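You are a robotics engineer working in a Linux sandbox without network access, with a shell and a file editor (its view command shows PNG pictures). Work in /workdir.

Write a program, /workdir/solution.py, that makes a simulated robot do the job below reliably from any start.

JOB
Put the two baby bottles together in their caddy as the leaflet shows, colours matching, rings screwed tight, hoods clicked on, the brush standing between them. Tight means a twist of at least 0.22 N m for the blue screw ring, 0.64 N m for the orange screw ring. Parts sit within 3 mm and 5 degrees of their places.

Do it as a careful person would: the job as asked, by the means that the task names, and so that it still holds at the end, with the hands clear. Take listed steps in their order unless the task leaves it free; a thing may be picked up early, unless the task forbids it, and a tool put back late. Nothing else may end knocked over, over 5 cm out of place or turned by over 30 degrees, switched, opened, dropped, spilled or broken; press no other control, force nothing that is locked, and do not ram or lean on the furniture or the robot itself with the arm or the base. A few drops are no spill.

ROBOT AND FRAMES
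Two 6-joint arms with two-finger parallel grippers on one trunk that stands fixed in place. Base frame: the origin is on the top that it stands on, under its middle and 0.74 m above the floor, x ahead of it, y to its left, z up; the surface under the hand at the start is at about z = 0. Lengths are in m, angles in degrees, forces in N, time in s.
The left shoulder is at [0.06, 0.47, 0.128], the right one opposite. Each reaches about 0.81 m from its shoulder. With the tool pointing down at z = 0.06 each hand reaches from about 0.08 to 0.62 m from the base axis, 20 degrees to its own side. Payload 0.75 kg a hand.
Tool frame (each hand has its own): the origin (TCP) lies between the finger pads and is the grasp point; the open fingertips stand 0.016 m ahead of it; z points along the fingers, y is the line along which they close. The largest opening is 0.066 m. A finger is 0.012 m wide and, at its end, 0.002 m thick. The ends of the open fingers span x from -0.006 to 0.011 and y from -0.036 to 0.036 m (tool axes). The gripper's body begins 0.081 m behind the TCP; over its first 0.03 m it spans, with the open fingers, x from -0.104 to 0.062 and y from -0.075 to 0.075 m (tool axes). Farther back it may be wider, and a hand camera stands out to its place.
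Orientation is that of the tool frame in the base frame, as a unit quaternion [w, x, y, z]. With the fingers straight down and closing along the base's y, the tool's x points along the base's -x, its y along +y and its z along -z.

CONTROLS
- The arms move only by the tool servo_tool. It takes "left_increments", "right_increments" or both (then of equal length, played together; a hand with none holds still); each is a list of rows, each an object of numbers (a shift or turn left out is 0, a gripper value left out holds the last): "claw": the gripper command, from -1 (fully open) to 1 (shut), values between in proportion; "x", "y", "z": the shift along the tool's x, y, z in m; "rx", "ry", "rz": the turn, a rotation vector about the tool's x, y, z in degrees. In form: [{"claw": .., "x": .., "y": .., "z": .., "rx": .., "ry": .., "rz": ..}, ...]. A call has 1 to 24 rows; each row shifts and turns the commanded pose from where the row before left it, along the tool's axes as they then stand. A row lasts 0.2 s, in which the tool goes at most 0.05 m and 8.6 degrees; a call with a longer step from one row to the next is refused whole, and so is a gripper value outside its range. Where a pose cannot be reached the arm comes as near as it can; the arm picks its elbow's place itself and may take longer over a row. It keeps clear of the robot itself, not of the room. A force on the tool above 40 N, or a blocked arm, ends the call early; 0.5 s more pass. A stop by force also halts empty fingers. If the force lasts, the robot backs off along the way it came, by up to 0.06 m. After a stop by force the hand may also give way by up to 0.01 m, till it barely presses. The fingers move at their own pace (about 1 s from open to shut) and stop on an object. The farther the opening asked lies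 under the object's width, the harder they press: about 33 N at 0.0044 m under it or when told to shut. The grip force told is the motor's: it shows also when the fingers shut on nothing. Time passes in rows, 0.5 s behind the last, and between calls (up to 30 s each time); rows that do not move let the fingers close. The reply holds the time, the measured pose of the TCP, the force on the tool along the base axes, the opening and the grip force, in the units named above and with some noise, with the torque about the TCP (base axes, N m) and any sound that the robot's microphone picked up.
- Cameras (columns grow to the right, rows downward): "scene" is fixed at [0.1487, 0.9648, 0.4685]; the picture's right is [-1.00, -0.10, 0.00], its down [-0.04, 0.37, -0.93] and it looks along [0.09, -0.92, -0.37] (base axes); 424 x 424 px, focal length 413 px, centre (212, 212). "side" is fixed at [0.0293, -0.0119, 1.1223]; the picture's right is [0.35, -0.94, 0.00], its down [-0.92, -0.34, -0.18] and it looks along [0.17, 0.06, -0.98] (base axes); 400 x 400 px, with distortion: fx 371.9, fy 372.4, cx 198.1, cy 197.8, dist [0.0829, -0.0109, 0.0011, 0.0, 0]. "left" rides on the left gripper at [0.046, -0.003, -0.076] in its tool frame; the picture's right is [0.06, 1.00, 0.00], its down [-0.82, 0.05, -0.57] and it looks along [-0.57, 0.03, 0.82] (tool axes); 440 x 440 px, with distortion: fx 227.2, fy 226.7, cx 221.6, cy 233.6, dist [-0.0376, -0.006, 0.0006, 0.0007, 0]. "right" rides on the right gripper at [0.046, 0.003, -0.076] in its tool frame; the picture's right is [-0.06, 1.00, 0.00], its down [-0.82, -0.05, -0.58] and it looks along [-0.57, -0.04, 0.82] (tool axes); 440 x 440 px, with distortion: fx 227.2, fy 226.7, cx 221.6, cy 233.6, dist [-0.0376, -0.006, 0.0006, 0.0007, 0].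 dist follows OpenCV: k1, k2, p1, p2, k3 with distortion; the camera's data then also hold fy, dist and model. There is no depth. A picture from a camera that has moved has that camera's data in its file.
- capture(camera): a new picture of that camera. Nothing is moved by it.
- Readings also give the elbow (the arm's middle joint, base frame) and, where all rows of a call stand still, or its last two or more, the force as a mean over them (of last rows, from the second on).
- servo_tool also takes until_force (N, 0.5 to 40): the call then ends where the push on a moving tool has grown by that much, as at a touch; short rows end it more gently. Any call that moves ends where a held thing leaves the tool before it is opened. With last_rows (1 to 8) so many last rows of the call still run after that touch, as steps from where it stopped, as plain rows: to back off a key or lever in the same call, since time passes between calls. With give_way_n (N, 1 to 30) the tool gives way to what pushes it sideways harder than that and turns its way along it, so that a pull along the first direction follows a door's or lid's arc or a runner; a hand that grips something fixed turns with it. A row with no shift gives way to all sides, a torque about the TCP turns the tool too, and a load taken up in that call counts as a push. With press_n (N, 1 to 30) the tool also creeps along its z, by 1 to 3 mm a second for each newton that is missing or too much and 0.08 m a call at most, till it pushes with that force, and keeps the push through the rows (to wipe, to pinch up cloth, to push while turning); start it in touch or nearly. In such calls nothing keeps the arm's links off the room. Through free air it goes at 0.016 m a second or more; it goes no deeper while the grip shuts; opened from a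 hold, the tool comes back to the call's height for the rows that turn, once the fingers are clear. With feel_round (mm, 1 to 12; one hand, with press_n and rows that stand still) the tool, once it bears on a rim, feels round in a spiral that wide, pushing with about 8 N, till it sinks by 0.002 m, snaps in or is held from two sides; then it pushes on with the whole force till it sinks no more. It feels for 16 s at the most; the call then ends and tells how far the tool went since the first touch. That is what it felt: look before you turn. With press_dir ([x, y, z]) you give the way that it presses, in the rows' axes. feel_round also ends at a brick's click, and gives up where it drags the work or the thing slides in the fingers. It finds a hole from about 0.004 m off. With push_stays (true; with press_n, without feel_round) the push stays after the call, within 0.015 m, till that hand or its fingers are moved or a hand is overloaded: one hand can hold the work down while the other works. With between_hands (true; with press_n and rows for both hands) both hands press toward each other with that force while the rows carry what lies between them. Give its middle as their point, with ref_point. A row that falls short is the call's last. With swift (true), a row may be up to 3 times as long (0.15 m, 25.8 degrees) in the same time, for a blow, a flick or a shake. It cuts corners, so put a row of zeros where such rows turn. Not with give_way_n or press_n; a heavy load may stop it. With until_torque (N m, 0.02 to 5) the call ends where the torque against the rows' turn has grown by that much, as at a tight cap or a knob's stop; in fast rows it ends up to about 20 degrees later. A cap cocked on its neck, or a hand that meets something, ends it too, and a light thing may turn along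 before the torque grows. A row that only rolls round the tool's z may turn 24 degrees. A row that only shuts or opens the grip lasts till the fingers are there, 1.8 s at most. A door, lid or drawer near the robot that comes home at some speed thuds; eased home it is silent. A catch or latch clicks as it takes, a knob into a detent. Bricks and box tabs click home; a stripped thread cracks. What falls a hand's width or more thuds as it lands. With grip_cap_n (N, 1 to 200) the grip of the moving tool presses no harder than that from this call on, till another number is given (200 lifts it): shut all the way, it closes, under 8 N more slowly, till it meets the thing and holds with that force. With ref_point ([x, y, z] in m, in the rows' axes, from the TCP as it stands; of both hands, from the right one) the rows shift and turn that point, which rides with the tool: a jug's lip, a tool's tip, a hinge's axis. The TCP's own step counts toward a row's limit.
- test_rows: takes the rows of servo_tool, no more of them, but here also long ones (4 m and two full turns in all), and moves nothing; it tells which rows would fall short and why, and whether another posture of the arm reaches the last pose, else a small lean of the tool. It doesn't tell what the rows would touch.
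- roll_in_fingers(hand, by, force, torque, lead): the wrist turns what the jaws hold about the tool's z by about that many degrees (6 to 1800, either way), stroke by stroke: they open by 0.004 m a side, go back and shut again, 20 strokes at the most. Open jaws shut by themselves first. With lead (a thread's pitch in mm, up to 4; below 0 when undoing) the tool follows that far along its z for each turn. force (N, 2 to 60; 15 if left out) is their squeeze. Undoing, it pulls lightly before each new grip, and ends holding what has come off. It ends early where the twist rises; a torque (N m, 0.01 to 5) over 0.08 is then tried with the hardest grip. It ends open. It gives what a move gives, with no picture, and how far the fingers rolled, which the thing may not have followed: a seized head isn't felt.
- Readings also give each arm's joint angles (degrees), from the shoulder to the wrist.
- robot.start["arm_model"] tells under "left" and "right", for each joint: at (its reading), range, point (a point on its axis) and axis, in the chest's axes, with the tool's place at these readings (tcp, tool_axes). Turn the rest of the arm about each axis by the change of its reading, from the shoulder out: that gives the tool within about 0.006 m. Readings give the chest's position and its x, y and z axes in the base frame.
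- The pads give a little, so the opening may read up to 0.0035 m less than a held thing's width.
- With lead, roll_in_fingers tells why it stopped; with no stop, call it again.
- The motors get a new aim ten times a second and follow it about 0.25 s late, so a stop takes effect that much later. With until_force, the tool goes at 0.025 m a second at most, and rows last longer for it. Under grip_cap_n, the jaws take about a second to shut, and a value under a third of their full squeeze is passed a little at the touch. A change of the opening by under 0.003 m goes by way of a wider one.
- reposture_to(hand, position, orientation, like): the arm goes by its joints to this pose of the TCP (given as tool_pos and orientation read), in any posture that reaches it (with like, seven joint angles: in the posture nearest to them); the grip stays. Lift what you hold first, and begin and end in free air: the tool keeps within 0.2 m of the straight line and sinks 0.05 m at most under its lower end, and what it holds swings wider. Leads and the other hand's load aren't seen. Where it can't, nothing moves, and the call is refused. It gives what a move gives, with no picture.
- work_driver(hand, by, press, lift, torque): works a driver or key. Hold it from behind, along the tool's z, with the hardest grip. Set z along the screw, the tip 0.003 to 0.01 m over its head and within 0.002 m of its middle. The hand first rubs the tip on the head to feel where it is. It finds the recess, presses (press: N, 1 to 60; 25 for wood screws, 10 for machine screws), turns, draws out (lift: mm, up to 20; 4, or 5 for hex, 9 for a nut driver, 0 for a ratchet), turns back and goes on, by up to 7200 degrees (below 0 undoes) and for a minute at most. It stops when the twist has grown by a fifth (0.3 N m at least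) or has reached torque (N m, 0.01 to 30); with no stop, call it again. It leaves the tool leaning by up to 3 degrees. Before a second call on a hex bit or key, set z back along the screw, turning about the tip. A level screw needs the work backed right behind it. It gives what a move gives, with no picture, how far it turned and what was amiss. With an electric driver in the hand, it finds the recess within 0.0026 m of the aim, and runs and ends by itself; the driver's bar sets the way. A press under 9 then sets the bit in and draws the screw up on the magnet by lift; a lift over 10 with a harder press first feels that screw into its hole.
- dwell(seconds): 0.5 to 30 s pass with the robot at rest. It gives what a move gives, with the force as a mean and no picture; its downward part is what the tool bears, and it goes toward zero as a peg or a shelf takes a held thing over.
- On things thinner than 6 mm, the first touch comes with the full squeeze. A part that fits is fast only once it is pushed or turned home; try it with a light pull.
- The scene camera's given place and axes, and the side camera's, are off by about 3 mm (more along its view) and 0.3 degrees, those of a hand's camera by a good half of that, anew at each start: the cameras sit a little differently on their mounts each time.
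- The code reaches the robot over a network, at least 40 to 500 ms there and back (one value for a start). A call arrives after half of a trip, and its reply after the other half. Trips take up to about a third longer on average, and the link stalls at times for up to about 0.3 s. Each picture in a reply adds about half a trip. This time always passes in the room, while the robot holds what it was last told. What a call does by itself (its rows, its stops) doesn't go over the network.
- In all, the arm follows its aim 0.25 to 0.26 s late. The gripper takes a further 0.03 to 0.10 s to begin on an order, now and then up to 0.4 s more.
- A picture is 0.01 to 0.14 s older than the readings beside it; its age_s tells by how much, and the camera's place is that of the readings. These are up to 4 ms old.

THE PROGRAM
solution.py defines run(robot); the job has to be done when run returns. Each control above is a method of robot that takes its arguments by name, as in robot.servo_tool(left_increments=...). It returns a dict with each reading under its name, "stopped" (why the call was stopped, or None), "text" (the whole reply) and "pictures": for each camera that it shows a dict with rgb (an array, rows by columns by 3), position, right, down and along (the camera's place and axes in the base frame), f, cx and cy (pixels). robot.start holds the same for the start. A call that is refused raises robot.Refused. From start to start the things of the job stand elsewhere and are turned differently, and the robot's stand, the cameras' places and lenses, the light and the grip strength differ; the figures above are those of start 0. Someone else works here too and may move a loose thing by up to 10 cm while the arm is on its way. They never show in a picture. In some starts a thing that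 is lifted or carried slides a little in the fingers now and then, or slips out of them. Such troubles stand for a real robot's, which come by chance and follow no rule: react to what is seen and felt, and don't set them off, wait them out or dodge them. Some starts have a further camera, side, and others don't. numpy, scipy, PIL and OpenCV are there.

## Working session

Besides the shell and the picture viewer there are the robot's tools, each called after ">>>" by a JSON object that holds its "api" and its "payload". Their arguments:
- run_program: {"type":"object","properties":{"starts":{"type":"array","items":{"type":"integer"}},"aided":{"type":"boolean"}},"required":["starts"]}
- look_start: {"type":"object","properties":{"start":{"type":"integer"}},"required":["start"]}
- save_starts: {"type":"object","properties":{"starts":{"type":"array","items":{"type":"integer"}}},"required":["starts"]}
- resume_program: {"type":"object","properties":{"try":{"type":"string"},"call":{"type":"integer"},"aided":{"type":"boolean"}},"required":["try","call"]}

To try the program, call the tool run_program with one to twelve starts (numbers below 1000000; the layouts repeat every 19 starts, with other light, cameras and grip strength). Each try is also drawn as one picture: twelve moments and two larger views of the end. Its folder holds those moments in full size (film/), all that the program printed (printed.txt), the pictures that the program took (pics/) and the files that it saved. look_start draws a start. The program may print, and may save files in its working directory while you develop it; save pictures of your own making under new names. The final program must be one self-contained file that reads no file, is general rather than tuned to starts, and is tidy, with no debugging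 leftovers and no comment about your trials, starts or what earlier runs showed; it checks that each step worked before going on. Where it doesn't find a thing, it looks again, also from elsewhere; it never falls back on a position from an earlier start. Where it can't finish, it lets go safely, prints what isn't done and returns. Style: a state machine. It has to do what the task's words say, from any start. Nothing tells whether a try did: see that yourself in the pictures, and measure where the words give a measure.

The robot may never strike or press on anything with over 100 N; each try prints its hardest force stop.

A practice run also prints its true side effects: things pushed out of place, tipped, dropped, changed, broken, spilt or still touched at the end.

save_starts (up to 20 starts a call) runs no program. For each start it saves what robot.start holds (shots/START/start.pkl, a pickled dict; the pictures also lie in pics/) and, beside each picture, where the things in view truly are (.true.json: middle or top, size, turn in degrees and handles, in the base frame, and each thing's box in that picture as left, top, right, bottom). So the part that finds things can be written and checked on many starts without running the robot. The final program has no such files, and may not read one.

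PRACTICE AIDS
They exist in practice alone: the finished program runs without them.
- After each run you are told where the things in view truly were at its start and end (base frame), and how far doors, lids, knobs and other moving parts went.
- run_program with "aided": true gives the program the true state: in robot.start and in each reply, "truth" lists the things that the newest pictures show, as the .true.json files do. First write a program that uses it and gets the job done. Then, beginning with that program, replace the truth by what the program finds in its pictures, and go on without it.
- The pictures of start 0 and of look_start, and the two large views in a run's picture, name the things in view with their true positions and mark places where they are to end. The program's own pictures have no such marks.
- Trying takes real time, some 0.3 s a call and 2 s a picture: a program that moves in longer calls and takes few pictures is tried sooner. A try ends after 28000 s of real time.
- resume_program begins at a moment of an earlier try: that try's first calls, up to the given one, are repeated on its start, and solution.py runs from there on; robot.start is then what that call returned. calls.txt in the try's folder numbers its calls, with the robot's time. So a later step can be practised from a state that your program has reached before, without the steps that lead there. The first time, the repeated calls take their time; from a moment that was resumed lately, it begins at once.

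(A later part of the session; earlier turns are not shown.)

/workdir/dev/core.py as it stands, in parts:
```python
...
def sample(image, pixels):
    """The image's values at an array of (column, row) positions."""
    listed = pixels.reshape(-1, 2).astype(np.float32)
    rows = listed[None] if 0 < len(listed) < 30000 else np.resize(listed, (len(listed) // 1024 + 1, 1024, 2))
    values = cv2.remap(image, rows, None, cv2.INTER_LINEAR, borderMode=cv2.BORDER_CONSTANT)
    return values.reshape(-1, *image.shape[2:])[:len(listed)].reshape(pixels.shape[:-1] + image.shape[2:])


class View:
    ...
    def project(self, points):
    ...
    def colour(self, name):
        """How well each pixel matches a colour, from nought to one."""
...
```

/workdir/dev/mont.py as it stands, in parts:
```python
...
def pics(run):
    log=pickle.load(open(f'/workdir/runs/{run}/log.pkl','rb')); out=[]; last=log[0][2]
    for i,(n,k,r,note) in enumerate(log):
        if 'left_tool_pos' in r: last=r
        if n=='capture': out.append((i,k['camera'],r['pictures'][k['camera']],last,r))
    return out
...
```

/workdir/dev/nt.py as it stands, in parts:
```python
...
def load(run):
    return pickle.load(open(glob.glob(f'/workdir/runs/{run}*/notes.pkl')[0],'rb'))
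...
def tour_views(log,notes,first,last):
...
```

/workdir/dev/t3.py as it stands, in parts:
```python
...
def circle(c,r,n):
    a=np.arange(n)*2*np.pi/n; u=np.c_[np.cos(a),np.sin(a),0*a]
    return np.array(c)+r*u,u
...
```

>>> {"api": "run_program", "payload": {"starts": [77,78,80,82,83,88,91,94], "aided": true}}

```text
start 77: the program ran to its end; ended at 1473 s after 725 calls; force stops 0; side effects: none; picture: runs/040_start77/film.png
truly, at the start (base frame, m): bottle caddy middle [0.259, -0.048, 0.015], turned -89.0 degrees; blue feeding bottle middle [0.377, 0.107, 0.059], turned 6.0 degrees; green vent tube middle [0.395, 0.0, 0.049], turned 68.0 degrees; bottle teat middle [0.027, 0.202, 0.022], turned -101.0 degrees; orange feeding bottle middle [0.402, -0.255, 0.059], turned -104.0 degrees; green vent tube middle [0.471, 0.056, 0.038], turned -174.0 degrees; bottle teat middle [0.156, -0.161, 0.022], turned -45.0 degrees; teat brush middle [0.39, -0.087, 0.082], turned -110.0 degrees; blue screw ring middle [0.248, 0.157, 0.014], turned 22.0 degrees; blue bottle hood middle [0.35, 0.219, 0.025], turned 95.0 degrees; orange screw ring middle [0.254, -0.34, 0.014], turned 129.0 degrees; orange bottle hood middle [0.409, -0.34, 0.025], turned 72.0 degrees; drip stand middle [0.39, -0.087, 0.035], turned -110.0 degrees; leaflet middle [0.623, -0.01, 0.133], turned -93.0 degrees
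truly, at the end (base frame, m): bottle caddy middle [0.259, -0.047, 0.015], turned -89.0 degrees; blue feeding bottle middle [0.258, 0.02, 0.067], turned -141.0 degrees; green vent tube middle [0.26, -0.116, 0.102], turned -84.0 degrees; bottle teat middle [0.259, 0.02, 0.157], turned 57.0 degrees; orange feeding bottle middle [0.259, -0.116, 0.067], turned -166.0 degrees; green vent tube middle [0.259, 0.02, 0.102], turned -23.0 degrees; bottle teat middle [0.259, -0.116, 0.157], turned -152.0 degrees; teat brush middle [0.39, -0.087, 0.082], turned -110.0 degrees; blue screw ring middle [0.258, 0.02, 0.129], turned -91.0 degrees; blue bottle hood middle [0.335, -0.048, 0.026], turned -4.0 degrees; orange screw ring middle [0.259, -0.116, 0.129], turned -148.0 degrees; orange bottle hood middle [0.409, -0.34, 0.025], turned 72.0 degrees
carry: chaos
carry: chaos
carry: chaos
check_seat: the cream teat does not sit in its place
carry: chaos
check_seat: the blue ring does not sit in its place
carry: chaos
choose: no arm can bring the blue hood to its place
choose: no arm can bring the blue hood to its place
choose: no arm can bring the blue hood to its place
choose: no arm can bring the blue hood to its place
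choose: no arm can bring the blue hood to its place
choose: no arm can bring the blue hood to its place
choose: no arm can bring the blue hood to its place
choose: no arm can bring the blue hood to its place
choose: no arm can bring the blue hood to its place
choose: no arm can bring the blue hood to its place
choose: no arm can bring the blue hood to its place
Not done: blue hood, orange hood, brush

start 78: the program ran to its end; ended at 1421 s after 736 calls; force stops 0; side effects: none; picture: runs/040_start78/film.png
truly, at the start (base frame, m): bottle caddy middle [0.279, -0.109, 0.015], turned -90.0 degrees; blue feeding bottle middle [0.376, 0.016, 0.059], turned -101.0 degrees; green vent tube middle [0.462, -0.018, 0.038], turned 160.0 degrees; bottle teat middle [0.242, 0.217, 0.022], turned -170.0 degrees; orange feeding bottle middle [0.404, -0.318, 0.059], turned -119.0 degrees; green vent tube middle [0.461, 0.082, 0.038], turned 166.0 degrees; bottle teat middle [0.166, -0.098, 0.022], turned 20.0 degrees; teat brush middle [0.381, -0.114, 0.082], turned -94.0 degrees; blue screw ring middle [0.158, 0.038, 0.014], turned 20.0 degrees; blue bottle hood middle [0.402, 0.161, 0.025], turned 97.0 degrees; orange screw ring middle [0.266, -0.305, 0.014], turned 116.0 degrees; orange bottle hood middle [0.366, -0.431, 0.025], turned 95.0 degrees; drip stand middle [0.381, -0.114, 0.035], turned -94.0 degrees; leaflet middle [0.619, -0.12, 0.133], turned -94.0 degrees
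truly, at the end (base frame, m): bottle caddy middle [0.279, -0.109, 0.015], turned -90.0 degrees; blue feeding bottle middle [0.28, -0.041, 0.067], turned -153.0 degrees; green vent tube middle [0.279, -0.176, 0.102], turned -125.0 degrees; bottle teat middle [0.28, -0.042, 0.157], turned 151.0 degrees; orange feeding bottle middle [0.28, -0.176, 0.067], turned 41.0 degrees; green vent tube middle [0.28, -0.042, 0.102], turned 57.0 degrees; bottle teat middle [0.279, -0.177, 0.157], turned 26.0 degrees; teat brush middle [0.28, -0.109, 0.084], turned 56.0 degrees; blue screw ring middle [0.28, -0.041, 0.129], turned 147.0 degrees; blue bottle hood middle [0.28, -0.041, 0.16], turned 98.0 degrees; orange screw ring middle [0.28, -0.176, 0.129], turned -172.0 degrees; orange bottle hood middle [0.28, -0.176, 0.16], turned 84.0 degrees
carry: chaos
check_seat: the blue bottle does not sit in its place
grasp: the blue bottle is not between the fingers
carry: chaos
check_seat: the orange bottle does not sit in its place
put_down: the orange bottle does not go down to its place
carry: chaos
carry: chaos
carry: chaos
The job is done.

start 80: the program ran to its end; ended at 1067 s after 565 calls; force stops 0; side effects: none; picture: runs/040_start80/film.png
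truly, at the start (base frame, m): bottle caddy middle [0.285, 0.024, 0.015], turned -93.0 degrees; blue feeding bottle middle [0.299, 0.198, 0.059], turned -102.0 degrees; green vent tube middle [0.463, -0.106, 0.038], turned -1.0 degrees; bottle teat middle [0.037, 0.219, 0.022], turned -26.0 degrees; orange feeding bottle middle [0.386, -0.073, 0.059], turned -89.0 degrees; green vent tube middle [0.197, 0.199, 0.038], turned 178.0 degrees; bottle teat middle [0.355, -0.256, 0.022], turned -4.0 degrees; teat brush middle [0.44, 0.107, 0.082], turned -93.0 degrees; blue screw ring middle [0.268, 0.338, 0.014], turned -58.0 degrees; blue bottle hood middle [0.414, 0.251, 0.025], turned 97.0 degrees; orange screw ring middle [0.2, -0.188, 0.014], turned 125.0 degrees; orange bottle hood middle [0.308, -0.134, 0.025], turned 87.0 degrees; drip stand middle [0.44, 0.107, 0.035], turned -93.0 degrees; leaflet middle [0.614, 0.054, 0.133], turned -86.0 degrees
truly, at the end (base frame, m): bottle caddy middle [0.286, 0.026, 0.015], turned -93.0 degrees; blue feeding bottle middle [0.29, 0.093, 0.067], turned 31.0 degrees; green vent tube middle [0.282, -0.041, 0.102], turned -103.0 degrees; bottle teat middle [0.29, 0.093, 0.157], turned 41.0 degrees; orange feeding bottle middle [0.282, -0.041, 0.067], turned -165.0 degrees; green vent tube middle [0.29, 0.093, 0.102], turned -122.0 degrees; bottle teat middle [0.282, -0.041, 0.157], turned -138.0 degrees; teat brush middle [0.286, 0.025, 0.084], turned -108.0 degrees; blue screw ring middle [0.29, 0.093, 0.129], turned 164.0 degrees; blue bottle hood middle [0.29, 0.093, 0.16], turned 12.0 degrees; orange screw ring middle [0.282, -0.041, 0.129], turned 176.0 degrees; orange bottle hood middle [0.282, -0.041, 0.16],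 turned -124.0 degrees; mug middle [0.64, -0.5, 0.048], turned -82.0 degrees
carry: chaos
check_seat: the blue bottle does not sit in its place
carry: chaos
carry: chaos
check_seat: the orange hood does not sit in its place
The job is done.

start 82: the program ran to its end; ended at 1473 s after 680 calls; force stops 0; side effects: none; picture: runs/040_start82/film.png
truly, at the start (base frame, m): bottle caddy middle [0.181, -0.005, 0.015], turned -94.0 degrees; blue feeding bottle middle [0.357, 0.148, 0.059], turned -53.0 degrees; green vent tube middle [0.291, -0.082, 0.05], turned 176.0 degrees; bottle teat middle [0.089, 0.027, 0.022], turned -89.0 degrees; orange feeding bottle middle [0.239, -0.182, 0.059], turned 47.0 degrees; green vent tube middle [0.401, 0.007, 0.038], turned 124.0 degrees; bottle teat middle [0.343, -0.208, 0.022], turned 172.0 degrees; teat brush middle [0.293, 0.001, 0.082], turned -76.0 degrees; blue screw ring middle [0.112, 0.293, 0.014], turned 99.0 degrees; blue bottle hood middle [0.376, 0.243, 0.025], turned 30.0 degrees; orange screw ring middle [0.172, -0.311, 0.014], turned 77.0 degrees; orange bottle hood middle [0.31, -0.303, 0.025], turned 113.0 degrees; drip stand middle [0.293, 0.001, 0.035], turned -76.0 degrees; leaflet middle [0.523, -0.026, 0.133], turned -92.0 degrees
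truly, at the end (base frame, m): bottle caddy middle [0.185, -0.005, 0.015], turned -96.0 degrees; blue feeding bottle middle [0.193, 0.062, 0.067], turned -163.0 degrees; green vent tube middle [0.179, -0.071, 0.102], turned 107.0 degrees; bottle teat middle [0.192, 0.062, 0.157], turned 165.0 degrees; orange feeding bottle middle [0.178, -0.072, 0.067], turned -27.0 degrees; green vent tube middle [0.192, 0.061, 0.102], turned -169.0 degrees; bottle teat middle [0.179, -0.072, 0.157], turned 10.0 degrees; teat brush middle [0.185, -0.006, 0.084], turned -107.0 degrees; blue screw ring middle [0.193, 0.062, 0.129], turned 55.0 degrees; blue bottle hood middle [0.193, 0.062, 0.16], turned -68.0 degrees; orange screw ring middle [0.178, -0.072, 0.129], turned -43.0 degrees; orange bottle hood middle [0.178, -0.072, 0.16], turned 180.0 degrees; mug middle [0.54, -0.55, 0.048], turned -82.0 degrees
carry: chaos
carry: chaos
carry: chaos
check_seat: the cream teat does not sit in its place
grasp: the cream teat is not between the fingers
approach: the cream teat is not where it was
grasp: the cream teat is not between the fingers
grasp: left arm: out of reach
grasp: left arm: out of reach
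grasp: left arm: out of reach
grasp: the left hand touched something beside the cream teat
carry: chaos
check_seat: the cream teat does not sit in its place
carry: chaos
The job is done.

start 83: the program ran to its end; ended at 942 s after 341 calls; force stops 0; side effects: none; picture: runs/040_start83/film.png
truly, at the start (base frame, m): bottle caddy middle [0.23, 0.031, 0.015], turned -90.0 degrees; blue feeding bottle middle [0.305, 0.217, 0.059], turned -100.0 degrees; green vent tube middle [0.301, 0.114, 0.014], turned 46.0 degrees; bottle teat middle [0.381, 0.307, 0.022], turned -85.0 degrees; orange feeding bottle middle [0.32, -0.088, 0.059], turned -97.0 degrees; green vent tube middle [0.109, 0.222, 0.038], turned -92.0 degrees; bottle teat middle [0.355, -0.197, 0.022], turned 9.0 degrees; teat brush middle [0.364, 0.048, 0.082], turned -104.0 degrees; blue screw ring middle [0.152, 0.322, 0.014], turned 100.0 degrees; blue bottle hood middle [0.274, 0.365, 0.025], turned 101.0 degrees; orange screw ring middle [0.121, -0.14, 0.014], turned -57.0 degrees; orange bottle hood middle [0.276, -0.247, 0.025], turned 104.0 degrees; drip stand middle [0.364, 0.048, 0.035], turned -104.0 degrees; leaflet middle [0.564, 0.101, 0.133], turned -88.0 degrees
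truly, at the end (base frame, m): bottle caddy middle [0.23, 0.031, 0.015], turned -90.0 degrees; blue feeding bottle middle [0.231, 0.098, 0.067], turned -112.0 degrees; green vent tube middle [0.301, 0.114, 0.014], turned 46.0 degrees; bottle teat middle [0.381, 0.307, 0.022], turned -85.0 degrees; orange feeding bottle middle [0.229, -0.038, 0.067], turned -123.0 degrees; green vent tube middle [0.155, 0.465, 0.014], turned 137.0 degrees; bottle teat middle [0.355, -0.197, 0.022], turned 9.0 degrees; teat brush middle [0.364, 0.048, 0.082], turned -104.0 degrees; blue screw ring middle [0.152, 0.323, 0.014], turned 100.0 degrees; blue bottle hood middle [0.274, 0.365, 0.025], turned 101.0 degrees; orange screw ring middle [0.12, -0.152, 0.014], turned -53.0 degrees; orange bottle hood middle [0.276, -0.247, 0.025], turned 104.0 degrees; mug middle [0.59, -0.5, 0.048], turned -82.0 degrees
carry: chaos
check_seat: the orange bottle does not sit in its place
carry: chaos
check_seat: the green tube does not sit in its place
search: not found: green tube
search: not found: green tube
search: not found: green tube
search: not found: green tube
search: not found: green tube
Not done: blue tube, orange tube, blue teat, orange teat, blue ring, orange ring, blue hood, orange hood, brush

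start 88: the program ran to its end; ended at 1347 s after 688 calls; force stops 0; side effects: none; picture: runs/040_start88/film.png
truly, at the start (base frame, m): bottle caddy middle [0.29, 0.03, 0.015], turned -101.0 degrees; blue feeding bottle middle [0.427, 0.146, 0.059], turned -104.0 degrees; green vent tube middle [0.309, -0.204, 0.038], turned -13.0 degrees; bottle teat middle [0.113, 0.144, 0.022], turned -93.0 degrees; orange feeding bottle middle [0.408, -0.18, 0.059], turned -128.0 degrees; green vent tube middle [0.441, 0.051, 0.014], turned -166.0 degrees; bottle teat middle [0.322, -0.286, 0.022], turned -174.0 degrees; teat brush middle [0.427, -0.018, 0.082], turned -74.0 degrees; blue screw ring middle [0.257, 0.221, 0.014], turned 14.0 degrees; blue bottle hood middle [0.283, 0.321, 0.025], turned -37.0 degrees; orange screw ring middle [0.156, -0.214, 0.014], turned 98.0 degrees; orange bottle hood middle [0.246, -0.299, 0.025], turned 102.0 degrees; drip stand middle [0.427, -0.018, 0.035], turned -74.0 degrees; leaflet middle [0.611, 0.002, 0.133], turned -89.0 degrees
truly, at the end (base frame, m): bottle caddy middle [0.29, 0.03, 0.015], turned -101.0 degrees; blue feeding bottle middle [0.303, 0.096, 0.067], turned 156.0 degrees; green vent tube middle [0.277, -0.037, 0.102], turned 166.0 degrees; bottle teat middle [0.303, 0.097, 0.157], turned -98.0 degrees; orange feeding bottle middle [0.277, -0.037, 0.067], turned -68.0 degrees; green vent tube middle [0.303, 0.097, 0.102], turned 140.0 degrees; bottle teat middle [0.277, -0.037, 0.157], turned -50.0 degrees; teat brush middle [0.29, 0.03, 0.084], turned -45.0 degrees; blue screw ring middle [0.303, 0.096, 0.129], turned -126.0 degrees; blue bottle hood middle [0.303, 0.096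, 0.16], turned 65.0 degrees; orange screw ring middle [0.277, -0.037, 0.129], turned 152.0 degrees; orange bottle hood middle [0.277, -0.037, 0.16], turned 43.0 degrees
carry: chaos
carry: chaos
carry: chaos
check_seat: the green tube does not sit in its place
carry: chaos
check_seat: the cream teat does not sit in its place
carry: chaos
The job is done.

start 91: the program ran to its end; ended at 1222 s after 585 calls; force stops 0; side effects: none; picture: runs/040_start91/film.png
truly, at the start (base frame, m): bottle caddy middle [0.277, -0.043, 0.015], turned -89.0 degrees; blue feeding bottle middle [0.354, 0.122, 0.059], turned -72.0 degrees; green vent tube middle [0.435, 0.029, 0.038], turned 6.0 degrees; bottle teat middle [0.11, 0.146, 0.022], turned -9.0 degrees; orange feeding bottle middle [0.333, -0.253, 0.059], turned -74.0 degrees; green vent tube middle [0.224, -0.232, 0.038], turned 22.0 degrees; bottle teat middle [0.082, -0.064, 0.022], turned -140.0 degrees; teat brush middle [0.405, -0.027, 0.082], turned -62.0 degrees; blue screw ring middle [0.271, 0.261, 0.014], turned 113.0 degrees; blue bottle hood middle [0.451, 0.162, 0.025], turned 123.0 degrees; orange screw ring middle [0.127, -0.282, 0.014], turned 179.0 degrees; orange bottle hood middle [0.26, -0.357, 0.025], turned 96.0 degrees; drip stand middle [0.405, -0.027, 0.035], turned -62.0 degrees; leaflet middle [0.632, -0.106, 0.133], turned -89.0 degrees
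truly, at the end (base frame, m): bottle caddy middle [0.277, -0.042, 0.015], turned -89.0 degrees; blue feeding bottle middle [0.277, 0.025, 0.067], turned -172.0 degrees; green vent tube middle [0.277, 0.025, 0.102], turned -96.0 degrees; bottle teat middle [0.277, 0.024, 0.157], turned 25.0 degrees; orange feeding bottle middle [0.279, -0.11, 0.067], turned -136.0 degrees; green vent tube middle [0.28, -0.11, 0.102], turned -61.0 degrees; bottle teat middle [0.28, -0.11, 0.157], turned -19.0 degrees; teat brush middle [0.277, -0.041, 0.084], turned -138.0 degrees; blue screw ring middle [0.277, 0.025, 0.129], turned -118.0 degrees; blue bottle hood middle [0.277, 0.025, 0.16], turned -73.0 degrees; orange screw ring middle [0.279, -0.11, 0.129], turned 80.0 degrees; orange bottle hood middle [0.279, -0.11, 0.16], turned -136.0 degrees
carry: chaos
check_seat: the green tube does not sit in its place
carry: chaos
carry: chaos
carry: chaos
The job is done.

start 94: the program ran to its end; ended at 1392 s after 685 calls; force stops 0; side effects: none; picture: runs/040_start94/film.png
truly, at the start (base frame, m): bottle caddy middle [0.17, -0.064, 0.015], turned -99.0 degrees; blue feeding bottle middle [0.315, 0.13, 0.059], turned -144.0 degrees; green vent tube middle [0.067, -0.147, 0.038], turned 117.0 degrees; bottle teat middle [0.199, 0.126, 0.022], turned -16.0 degrees; orange feeding bottle middle [0.318, -0.233, 0.059], turned 41.0 degrees; green vent tube middle [0.072, 0.131, 0.038], turned -8.0 degrees; bottle teat middle [0.008, -0.316, 0.022], turned -78.0 degrees; teat brush middle [0.292, -0.097, 0.082], turned -100.0 degrees; blue screw ring middle [0.135, 0.221, 0.014], turned 108.0 degrees; blue bottle hood middle [0.27, 0.255, 0.025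], turned 78.0 degrees; orange screw ring middle [0.139, -0.242, 0.014], turned 112.0 degrees; orange bottle hood middle [0.29, -0.369, 0.025], turned 77.0 degrees; drip stand middle [0.292, -0.097, 0.035], turned -100.0 degrees; leaflet middle [0.529, -0.08, 0.133], turned -89.0 degrees
truly, at the end (base frame, m): bottle caddy middle [0.17, -0.064, 0.015], turned -100.0 degrees; blue feeding bottle middle [0.181, 0.002, 0.067], turned 117.0 degrees; green vent tube middle [0.16, -0.131, 0.102], turned 16.0 degrees; bottle teat middle [0.181, 0.003, 0.157], turned -83.0 degrees; orange feeding bottle middle [0.16, -0.131, 0.067], turned -20.0 degrees; green vent tube middle [0.181, 0.003, 0.102], turned -73.0 degrees; bottle teat middle [0.16, -0.132, 0.157], turned 152.0 degrees; teat brush middle [0.171, -0.064, 0.084], turned -116.0 degrees; blue screw ring middle [0.181, 0.002, 0.129], turned -113.0 degrees; blue bottle hood middle [0.181, 0.002, 0.16], turned 93.0 degrees; orange screw ring middle [0.16, -0.131, 0.129], turned -133.0 degrees; orange bottle hood middle [0.16, -0.131, 0.16], turned -135.0 degrees; mug middle [0.54, -0.6, 0.048], turned -82.0 degrees
carry: chaos
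carry: chaos
approach: the cream teat is not where it was
carry: chaos
carry: chaos
carry: right arm: stopped in row 6 (right hand): the held thing left the tool
carry: chaos
carry: chaos
check_seat: the purple brush does not sit in its place
The job is done.
```

```bash
cd /workdir; cp keep/v1.py solution.py; cat /tmp/m1.txt /tmp/m2.txt | wc -l; cat /tmp/m1.txt /tmp/m2.txt | grep -v "cpu [0-9]* The job is done" | cut -c1-300
```

```text
120
88 [ 0.17 -0.05] calls 659 cpu 87 put_down: the green tube does not go down to its place | put_down: the green tube does not go down to its place | put_down: the green tube does not go down to its place | The job is done. | 
```

```bash
cd /workdir/dev; export OMP_NUM_THREADS=1 OPENBLAS_NUM_THREADS=1; tail -n 12 ../runs/040_start83/out.txt | cut -c1-100 | head -8; python3 - <<'EOF'
from nt import *
log,notes=load('040_start83'); idx=[i for i,(n,k,r) in enumerate(log) if n=='capture']; N=len(idx)
V=tour_views(log,notes,N-47,N); P=np.array([.155,.465,.02]); ims=[]
for w,v in enumerate(V):
    px=v.project(P)
    if (px>0).all() and (px<440).all(): print(w,v.side,px.round(),sample(v.open,px[None]),sample(v.colour('green'),px[None])); ims.append(cv2.circle(v.rgb.astype(np.uint8).copy(),tuple(int(x) for x in px),22,(255,0,0),1))
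log,notes=load('040_start77'); pics=[cv2.imdecode(r['pic']['rgb'],-1) for n,k,r in log if n=='capture']
print([(t['name'],t['centre'],t['tilt']) for t in log[-1][2]['truth'] if 'blue bottle hood' in t['name']])
ims=ims[:2]+[pics[-6],pics[-5]]
cv2.imwrite('/workdir/v/a.png',np.hstack(ims)[...,::-1])
EOF
```

```text
    caddy 2246/2510 [-0.1, -0.1] 0.02
  TROUBLE not found: green tube
recover  [call 306 pic 114 t=812 real 1323] ('tube', 'blue')
choose  [call 306 pic 114 t=812 real 1323] 
search  [call 306 pic 114 t=812 real 1323] ('tube', 'blue')
    caddy 1199/1417 [0.1, 0.1] -0.03
    caddy 2404/2825 [-0.1, -0.2] -0.02
  TROUBLE not found: green tube
2 left [ 35. 154.] [1.] [1.]
4 left [125.  97.] [1.] [1.]
8 right [432. 207.] [0.] [0.]
9 right [128. 183.] [1.] [0.31]
10 right [229. 391.] [1.] [0.99]
11 right [ 66. 308.] [0.] [0.]
12 right [143. 370.] [1.] [0.87]
13 right [183. 326.] [1.] [1.]
15 right [404.  34.] [1.] [1.]
18 left [98. 32.] [1.] [1.]
20 left [126.  71.] [1.] [1.]
22 left [270. 327.] [1.] [1.]
23 left [326. 235.] [0.] [0.]
24 right [399. 130.] [1.] [0.99]
25 right [120. 256.] [0.] [0.]
26 right [396. 405.] [0.] [0.]
27 right [174. 351.] [1.] [1.]
28 right [328. 404.] [1.] [1.]
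29 right [306. 325.] [1.] [1.]
34 left [70. 54.] [1.] [1.]
36 left [161. 102.] [1.] [1.]
38 left [348. 325.] [0.] [0.]
39 left [379. 223.] [0.] [0.]
40 right [386. 139.] [1.] [1.]
41 right [105. 186.] [1.] [0.]
42 right [287. 382.] [1.] [0.96]
43 right [ 91. 327.] [0.] [0.]
44 right [203. 418.] [1.] [1.]
45 right [215. 360.] [1.] [0.97]
[('blue bottle hood', [0.335, -0.048, 0.026], 124)]
```

View /workdir/v/a.png

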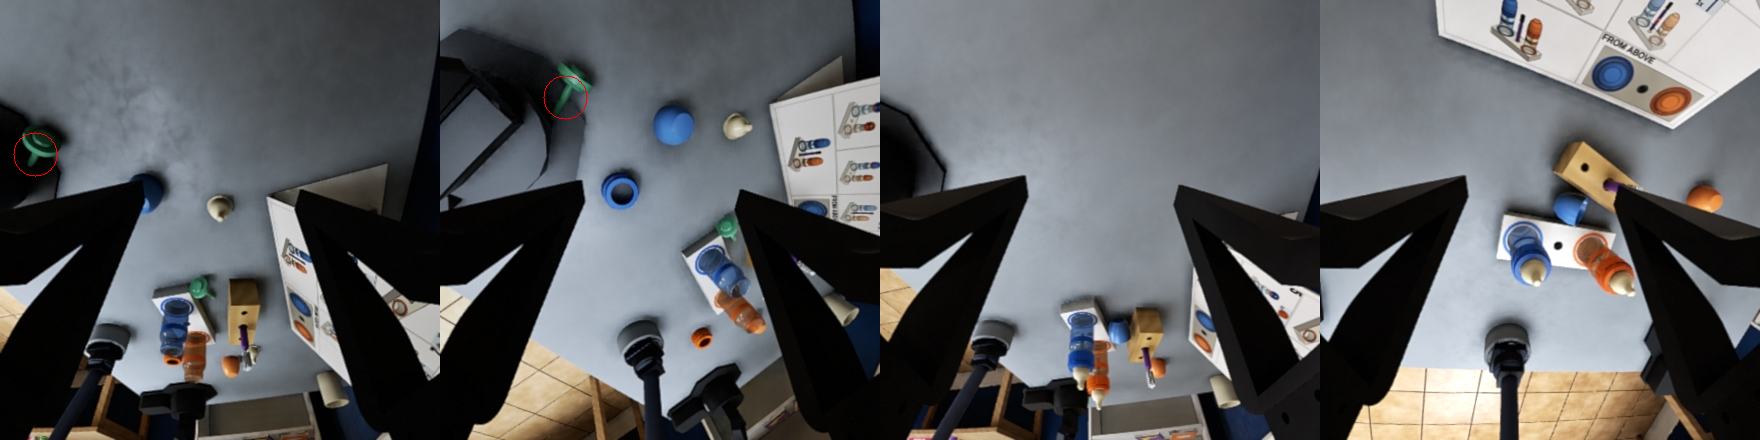

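```bash
cd /workdir; md5sum solution.py keep/v1.py dev/core.py; wc -l src/*.py; ls runs | tail -30 | tr '\n' ' '; grep -n "FIXTURES" src/*.py | cut -c1-200
```

```text
e72fabfd893555a4db062ff80ca562cb  solution.py
e72fabfd893555a4db062ff80ca562cb  keep/v1.py
ec98f12b856a9f368a7fc1ddce09412c  dev/core.py
    81 src/a_head.py
   291 src/b_arm.py
   233 src/c_shapes.py
   119 src/d_space.py
    98 src/e_view.py
   196 src/f_calib.py
   190 src/g_find.py
   204 src/h_scene.py
   251 src/i_grip.py
    98 src/j_crew.py
   363 src/k_job.py
  2124 total
037_start106 037_start107 037_start108 037_start109 037_start110 037_start111 038_start112 038_start113 038_start114 038_start115 038_start116 038_start117 038_start118 038_start120 038_start121 038_start126 038_start139 038_start145 039_start102 039_start121 039_start140 039_start159 040_start77 040_start78 040_start80 040_start82 040_start83 040_start88 040_start91 040_start94 src/c_shapes.py:191:FIXTURES = [Thing("trunk", foot=np.zeros(3)), Thing("pole", foot=np.array([0.0, 0.0, 0.08]), axes=about_y(-18 * DEG)),
src/d_space.py:31:        self.solids = Solids(FIXTURES[:2] + KEEP_OUT + things)
src/h_scene.py:35:        return Solids(FIXTURES + self.things(*without))
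```

```bash
cd /workdir; cat src/c_shapes.py src/d_space.py
```

```text
# -------------------------------------------------------------------------------------- shapes


class Lathe:
    """A round shape from its profile: (radius, height) in mm, from the foot upward.

    Each of the pieces names the first and last profile point of a convex part of the solid;
    lying names the two that it rests on when it has fallen; its colour ends at the coloured height.
    """

    def __init__(self, profile, pieces, lying=None, coloured=np.inf):
        self.profile = np.array(profile, float) / 1000
        self.height = self.profile[-1, 1]
        self.lying, self.coloured = lying, coloured / 1000
        self.pieces = [self.bounding_planes(self.profile[a:b + 1]) for a, b in pieces]
        closed = np.vstack([[0, self.profile[0, 1]], self.profile, [0, self.profile[-1, 1]]])
        steps = np.diff(closed, axis=0)
        self.slopes = np.arctan2(-steps[:, 0], steps[:, 1])

    @staticmethod
    def bounding_planes(profile):
        slopes = {0.0} | {round(float(np.arctan2(a[0] - b[0], b[1] - a[1])), 1)
                          for a, b in zip(profile, profile[1:]) if b[1] - a[1] > 0.004}
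        planes = [[0, 0, 1, profile[:, 1].max()], [0, 0, -1, -profile[:, 1].min()]]
        for slope in slopes:
            c, s = np.cos(slope), np.sin(slope)
            planes += [[c * np.cos(a), c * np.sin(a), s, (profile @ [c, s]).max()] for a in np.arange(12) * np.pi / 6]
        return np.array(planes)

    @functools.lru_cache(None)
    def marks(self, spacing):
        """Points spread along the flanks (radius, height, slope) and around the rims."""
        flanks, rims = [], []
        for a, b, slope in zip(self.profile, self.profile[1:], self.slopes[1:]):
            count = int(round(norm(b - a) / spacing)) * (np.cos(slope) > 1e-3)
            flanks += [(*(a + (b - a) * (i + 0.5) / count), slope) for i in range(count)]
        for (r, h), below, above in zip(self.profile, self.slopes, self.slopes[1:]):
            count = int(2 * np.pi * r / spacing) * (above > below)
            rims += [(r, h, (i + 0.5) * 2 * np.pi / count, below, above) for i in range(count)]
        return np.reshape(flanks, (-1, 3)).T, np.reshape(rims, (-1, 5)).T

    def outline(self, eye, spacing):
        """Points and normals where rays from the eye graze the shape, all in its own frame."""
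        distance, bearing = max(np.hypot(eye[0], eye[1]), 1e-6), np.arctan2(eye[1], eye[0])
        (r, h, slope), rims = self.marks(1.25 ** round(np.log(spacing) / np.log(1.25)))
        c = (r + np.tan(slope) * (h - eye[2])) / distance
        flank = np.array([r, h, np.arccos(np.clip(c, -1, 1)), slope])[:, np.abs(c) < 1]
        r, h, around, below, above = rims
        slope = np.arctan((distance * np.cos(around) - r) / (h - eye[2] + 1e-9))
        rim = np.array([r, h, around, slope])[:, (slope > below) & (slope < above)]
        r, h, around, slope = np.hstack([flank, flank * [[1], [1], [-1], [1]], rim])
        c, s = np.cos(around + bearing), np.sin(around + bearing)
        points, normals = np.array([r * c, r * s, h]).T, np.array([np.cos(slope) * c, np.cos(slope) * s, np.sin(slope)]).T
        outermost = ~self.pierced(eye, points + 0.0008 * normals) & (h < self.coloured)
        return points[outermost], normals[outermost]

    def pierced(self, eye, points):
        """Which of the rays from the eye through the points meet the shape."""
        rays = points - eye
        crossings = eye[:2] + ((self.profile[:, 1] - eye[2]) / (rays[:, 2:] + 1e-9))[..., None] * rays[:, None, :2]
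        nearest = eye - rays * (rays[:, :2] @ eye[:2] / (norm(rays[:, :2]) ** 2 + 1e-12))[:, None]
        return (norm(crossings) < self.profile[:, 0]).any(1) | (norm(nearest[:, :2]) < self.radius_at(nearest[:, 2]))

    def radius_at(self, height):
        return np.interp(height, self.profile[:, 1] + 1e-9 * np.arange(len(self.profile)), self.profile[:, 0], 0, 0)

    def lowest(self, axis):
        """How far the shape reaches below its foot when its axis points this way."""
        return float((self.profile @ [norm(axis[:2]), -axis[2]]).max())

    def balls(self):
        """Balls that roughly fill the shape, as rows of x, y, z, radius."""
        balls = []
        for h in np.linspace(0.004, self.height - 0.004, int(self.height / 0.014) + 2):
            r = max(self.radius_at(h - 0.004), self.radius_at(h + 0.004), 0.006)
            balls += [[0, 0, h, r]] if r < 0.01 else [[*((r - 0.007) * flat(a))[:2], h, 0.007] for a in np.arange(8) * np.pi / 4]
        return np.array(balls)


class Block:
    """A convex prism: a section in y and z (mm, anticlockwise), drawn out along x."""

    def __init__(self, length, section):
        section, half = np.array(section, float) / 1000, length / 2000
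        self.height = section[:, 1].max()
        steps = unit(np.roll(section, -1, 0) - section)
        sides = np.c_[np.zeros(len(section)), steps[:, 1], -steps[:, 0]]
        ends = np.array([[1.0, 0, 0], [-1.0, 0, 0]])
        self.pieces = [np.c_[np.vstack([sides, ends]), np.r_[np.sum(sides[:, 1:] * section, 1), half, half]]]
        self.edges = []
        for i, (a, b) in enumerate(zip(section, np.roll(section, -1, 0))):
            self.edges.append((np.r_[-half, a], np.r_[half, a], sides[i - 1], sides[i]))
            self.edges += [(np.r_[end[0] * half, a], np.r_[end[0] * half, b], sides[i], end) for end in ends]

    def outline(self, eye, spacing):
        points, normals = [], []
        for a, b, one, other in self.edges:
            if (one @ (eye - a)) * (other @ (eye - a)) < 0:
                count = max(2, int(norm(b - a) / spacing / 2))
                normal = unit(cross(b - a, eye - a))
                points.append(a + np.outer((np.arange(count) + 0.5) / count, b - a))
                normals.append(np.tile(normal * np.sign(normal @ (one + other)), (count, 1)))
        return np.vstack(points), np.vstack(normals)


SHAPES = {
    "bottle": Lathe([(24.6, 0), (27.1, 4), (27.1, 93), (21.6, 102), (21.6, 118)], [(0, 3), (3, 4)], lying=(1, 2)),
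    "tube": Lathe([(3.8, 0), (3.8, 56), (17, 56), (17, 62), (21, 62), (21, 71), (11.5, 71), (11.5, 75)],
                  [(0, 1), (2, 3), (4, 5), (6, 7)], lying=(0, 4)),
    "teat": Lathe([(21, 0), (21, 3), (16.8, 3), (16.8, 15), (14.8, 21.5), (6.5, 28), (5.5, 32), (6.3, 38), (4, 44)],
                  [(0, 1), (2, 5), (5, 8)], lying=(1, 7)),
    "ring": Lathe([(27.7, 0), (27.7, 19.5), (25.3, 19.5), (25.3, 28)], [(0, 1), (2, 3)], lying=(0, 1)),
    "hood": Lathe([(28, 0), (28, 18), (23.7, 37), (14.2, 50)], [(0, 3)], lying=(1, 2)),
    "brush": Lathe([(7.6, 0), (7.6, 109), (2, 115), (9, 116), (9, 152)], [(0, 2), (3, 4)], lying=(0, 3), coloured=115),
    "print": Lathe([(30, 0), (30, 0.5)], [(0, 1)]),
    "caddy": Block(220, [(-42, 0), (42, 0), (42, 30), (-42, 30)]),
    "stand": Block(150, [(-28, 0), (28, 0), (28, 70), (-28, 70)]),
    "leaflet": Block(420, [(-96, 0), (96, 0), (62, 265)]),
    "trunk": Lathe([(50, 0), (50, 40), (36, 60), (36, 120)], [(0, 2), (2, 3)]),
    "pole": Lathe([(26, 0), (26, 700)], [(0, 1)]),
    "arm base": Lathe([(105, 0), (105, 22), (68, 22), (68, 190)], [(0, 1), (2, 3)]),
    "keep out": Lathe([(126, 0), (114, 100), (80, 100), (80, 190)], [(0, 1), (2, 3)]),
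}


class Thing:
    """Something on the table, with the place of its foot and its axes once it is found."""

    def __init__(self, kind, colour=None, foot=None, axes=None):
        self.kind, self.colour, self.shape = kind, colour, SHAPES[kind]
        self.foot, self.axes = foot, np.eye(3) if axes is None else axes

    def __str__(self):
        return f"{self.colour} {self.kind}"

    @property
    def axis(self):
        return self.axes[:, 2]

    @property
    def middle(self):
        return self.foot + self.axis * self.shape.height / 2

    @property
    def heart(self):
        """The centre of a round thing's volume."""
        heights = np.linspace(0, self.shape.height, 40)
        return self.foot + self.axis * np.average(heights, weights=self.shape.radius_at(heights) ** 2)

    def centre_at(self, height):
        return self.foot + self.axis * (height - self.foot[2]) / self.axis[2]

    def at(self, foot, axes=None):
        return Thing(self.kind, self.colour, foot, self.axes if axes is None else axes)

    def swung(self, swing, pivot):
        return self.at(pivot + swing @ (self.foot - pivot), swing @ self.axes)

    def is_near(self, pose, distance):
        return norm(self.middle - pose.middle) < distance and angle_between(self.axis, pose.axis) < 8 * DEG

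    def move_to(self, pose):
        self.foot, self.axes = pose.foot, pose.axes


class Solids:
    """The convex pieces of some things, for distances and lines of sight."""

    def __init__(self, things):
        pieces = [(piece[:, :3] @ t.axes.T, piece[:, 3], t.foot) for t in things for piece in t.shape.pieces]
        self.normals = np.vstack([normals for normals, _, _ in pieces]).astype(np.float32)
        self.offsets = np.concatenate([offsets + normals @ foot for normals, offsets, foot in pieces]).astype(np.float32)
        self.starts = np.cumsum([0] + [len(offsets) for _, offsets, _ in pieces[:-1]])

    def heights(self, points):
        return self.normals @ points.T.astype(np.float32) - self.offsets[:, None]

    def distance(self, points):
        return np.maximum.reduceat(self.heights(points), self.starts).min(0)

    def hide(self, eye, points, margin=0.0):
        """Which of the points cannot be seen from the eye."""
        near, far = self.heights(eye[None]) - margin, self.heights(points) - margin
        crossing = near / np.where(np.abs(near - far) < 1e-9, 1e-9, near - far)
        entry = np.where(near > 0, np.where(far > 0, 2.0, crossing), 0.0)
        leave = np.where((near <= 0) & (far > 0), crossing, 1.0)
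        return (np.maximum.reduceat(entry, self.starts) < np.minimum.reduceat(leave, self.starts)).any(0)


FIXTURES = [Thing("trunk", foot=np.zeros(3)), Thing("pole", foot=np.array([0.0, 0.0, 0.08]), axes=about_y(-18 * DEG)),
            *(Thing("arm base", foot=SHOULDER[side] * [1, 1, 0]) for side in SIDES)]
KEEP_OUT = [Thing("keep out", foot=SHOULDER[side] * [1, 1, 0]) for side in SIDES]

FINGER_BALLS = np.array([(x, y, z, r) for xs, y, z, r in (
    ((-2, 2.5, 7), 2, 13.5, 2.5), ((-2, 7), 4, 6, 4), ((-3, 7), 6.5, -3, 6.5), ((-6, 9), 11, -14, 10),
    ((-11, 11), 13, -28, 12), ((-16, 16), 15, -45, 13), ((-10, 10), 17, -60, 14)) for x in xs]) / 1000
BRACKET_BALLS = np.array([(-58, 0, -120, 22)] + [(x, y, z, 20) for x, z in ((-82, -114), (-102, -108)) for y in (-10, 10)]) / 1000
PALM_BALLS = np.array([(x, y, -83, 18) for x in (-9, 6) for y in range(-63, 64, 21)] + [
    (-14, 0, -112, 36), (49, 0, -79, 14), (30, 0, -82, 10), (0, 0, -145, 30), (0, 0, -175, 32), (0, 0, -200, 36)]) / 1000
LINK_RADII = np.r_[0.045, 0.045, np.linspace(0.05, 0.032, 8)]
LINKS = len(LINK_RADII)
BRACKET = slice(LINKS, LINKS + len(BRACKET_BALLS))
FINGERS = slice(BRACKET.stop + len(PALM_BALLS), BRACKET.stop + len(PALM_BALLS) + 2 * len(FINGER_BALLS))


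def hand_balls(gap):
    """Balls that cover a hand, in its tool frame: first the bracket, last the fingers."""
    finger = FINGER_BALLS + [0, gap / 2, 0, 0]
    return np.vstack([BRACKET_BALLS, PALM_BALLS, finger, finger * [1, -1, 1, 1]])


def placed(balls, p, R):
    return np.c_[balls[:, :3] @ R.T + p, balls[:, 3]]


def gap_between(part, solids):
    balls = placed(part.shape.balls, part.foot, part.axes)
    return (solids.distance(balls[:, :3]) - balls[:, 3]).min()


def arm_balls(chain, q, hand):
    """Balls that cover an arm in the base frame: first its long links, then those of the hand."""
    elbow, wrist, p, R, _ = chain.links(q)
    centres = np.vstack([elbow + np.outer([0.4, 0.2], chain.shoulder - elbow),
                         elbow + np.outer(np.linspace(0, 0.88, 8), wrist - elbow)])
    return np.vstack([np.c_[centres, LINK_RADII], placed(hand, p, R)])


def ball_gaps(a, b):
    return norm(a[..., :, None, :3] - b[..., None, :, :3]) - a[..., :, None, 3] - b[..., None, :, 3]


# ------------------------------------------------------------------------------------ planning

TRANSIT_MARGIN = 0.03
JOINT_LEVER = np.array([0.55, 0.55, 0.45, 0.22, 0.22, 0.12])


def mirrored(side, q):
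    """A posture given for the left arm, for the arm of this side."""
    return q if side == "left" else q * [-1, 1, 1, -1, 1, -1]


def travel(a, b):
    """Roughly how far the hand sweeps between two postures."""
    return float(norm((b - a) * JOINT_LEVER))


def raised(q, by):
    """The posture leaned back at the shoulder, with the hand turned as little as may be."""
    higher = np.clip(q + np.array([0, -1, 0.35, 0, 0.65, 0]) * by, JOINT_LOW + 0.03, JOINT_HIGH - 0.03)
    if outreach(higher) < min(0.1, outreach(q) - 0.001):
        return raised(q, by / 2)
    higher[4] = max(higher[4], STRAIGHT_WRIST) if q[4] > 0 else min(higher[4], -STRAIGHT_WRIST)
    return higher


class Space:
    """The room that one arm has among the things, the fixtures, the table and the other arm."""

    def __init__(self, chain, hand, things, other):
        self.chain, self.hand, self.other = chain, hand, other
        self.solids = Solids(FIXTURES[:2] + KEEP_OUT + things)

    def gaps(self, postures, table=False):
        """For each posture and each ball of the arm, the distance to the nearest obstacle."""
        balls = np.array([arm_balls(self.chain, q, self.hand) for q in postures])
        gaps = self.solids.distance(balls[..., :3].reshape(-1, 3)).reshape(balls.shape[:2])
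        gaps = (np.minimum(gaps, balls[..., 2]) if table else gaps) - balls[..., 3]
        centre = balls[..., :3].mean((0, 1))
        reach = norm(balls[..., :3] - centre).max() + 0.2
        near = self.other[norm(self.other[:, :3] - centre) < reach]
        if len(near):
            gaps = np.minimum(gaps, ball_gaps(balls, near).min(-1) - 0.005)
        gaps[:, BRACKET] = np.minimum(gaps[:, BRACKET], ball_gaps(balls[:, BRACKET], balls[:, :LINKS]).min(-1) + TRANSIT_MARGIN)
        return gaps

    def shortfall(self, corners):
        """How far a way falls short of the margin, which grows with the distance from its ends."""
        path, distances = [corners[0]], [0.0]
        for a, b in zip(corners, corners[1:]):
            count = int(travel(a, b) / 0.025) + 1
            path += [a + (b - a) * (i + 1) / count for i in range(count)]
            distances += [distances[-1] + travel(a, b) * (i + 1) / count for i in range(count)]
        if min(map(outreach, path)) < 0.05:
            return np.inf
        gaps, distances = self.gaps(path, table=True).min(1), np.array(distances)
        wanted = np.minimum(gaps[0] + 0.15 * distances, gaps[-1] + 0.15 * (distances[-1] - distances))
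        if gaps.min() < min(0.01, gaps[0] - 0.002, gaps[-1] - 0.002):
            return np.inf
        return (np.minimum(wanted - 0.002, TRANSIT_MARGIN) - gaps).max()

    def exits(self, q):
        """Postures to which the tool can be lifted or drawn back from this one."""
        p, R = self.chain.pose(q)
        shifts = [0.05 * UP, 0.1 * UP, 0.15 * UP, 0.1 * R[:, 2] * [-1, -1, 0]]
        postures = [self.chain.posture(p + shift, R, q[4] < 0) for shift in shifts]
        nearby = [other for other in postures if within_limits(other) and np.abs(other - q).max() < 50 * DEG]
        return [raised(q, 18 * DEG)] + nearby

    def route(self, start, goal):
        """The corners of a free way from one posture to another, or None."""
        lifts = np.array([8, 18, 32]) * DEG
        options = [[]] + [[raised(start + (goal - start) * t, by)] for t in (0, 0.5, 1) for by in lifts]
        options += [[raised(start, a), raised(goal, b)] for a in lifts for b in lifts]
        options += itertools.product(self.exits(start), self.exits(goal))
        for by in lifts[1:]:
            a, b = raised(start, by), raised(goal, by)
            high = raised(np.r_[(a[0] + b[0]) / 2, np.array([-20, 85]) * DEG, (a[3:] + b[3:]) / 2], 0)
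            options += [[a, high, b], [a, np.r_[a[:5], b[5]], b], [a, np.r_[b[:5], a[5]], b],
                        [a, np.r_[a[0], high[1:3], a[3:]], np.r_[b[0], high[1:3], b[3:]], b]]
        ways = sorted(([start, *vias, goal] for vias in options), key=lambda w: sum(map(travel, w, w[1:])))
        best, least = None, np.inf
        for way in ways:
            shortfall = self.shortfall(way)
            if shortfall <= 0:
                return way[1:]
            if shortfall < least:
                best, least = way[1:], shortfall
        return (least > 0.008 and self.detour(start, goal)) or best

    def detour(self, start, goal):
        """The corners of a way found by growing two random trees of postures till they meet, or None."""
        ends, random = np.array([start, goal]), np.random.default_rng(0)
        room = self.gaps(ends, table=True).min(1) - 0.002

        def advance(a, b):
            for q in np.linspace(a, b, int(travel(a, b) / 0.025) + 2)[1:]:
                wanted = min(np.min(room + 0.08 * norm((q - ends) * JOINT_LEVER)), 0.02)
                if outreach(q) < 0.05 or self.gaps([q], table=True).min() < wanted:
                    break
                a = q
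            return a
        trees = [[start]], [[goal]]
        for i in range(500):
            aim = np.clip(ends[i % 2] + random.normal(0, 0.2, 6) / JOINT_LEVER, JOINT_LOW + 0.1, JOINT_HIGH - 0.1)
            halves = []
            for tree in trees[::-1 if i % 2 else 1]:
                branch = min(tree, key=lambda way: travel(way[-1], aim))
                aim = advance(branch[-1], aim)
                if within_limits(aim) and travel(aim, branch[-1]) > 0:
                    tree.append(branch + [aim])
                    halves.append(tree[-1])
            if len(halves) == 2 and travel(halves[0][-1], aim) < 1e-9:
                rest, corners = (halves[0] + halves[1][-2::-1])[::-1 if i % 2 else 1], []
                while len(rest) > 1:
                    shortcuts = (k for k in range(len(rest) - 1, 1, -1) if travel(advance(rest[0], rest[k]), rest[k]) < 1e-9)
                    rest = rest[next(shortcuts, 1):]
                    corners.append(rest[0])
                return corners
        return None
```

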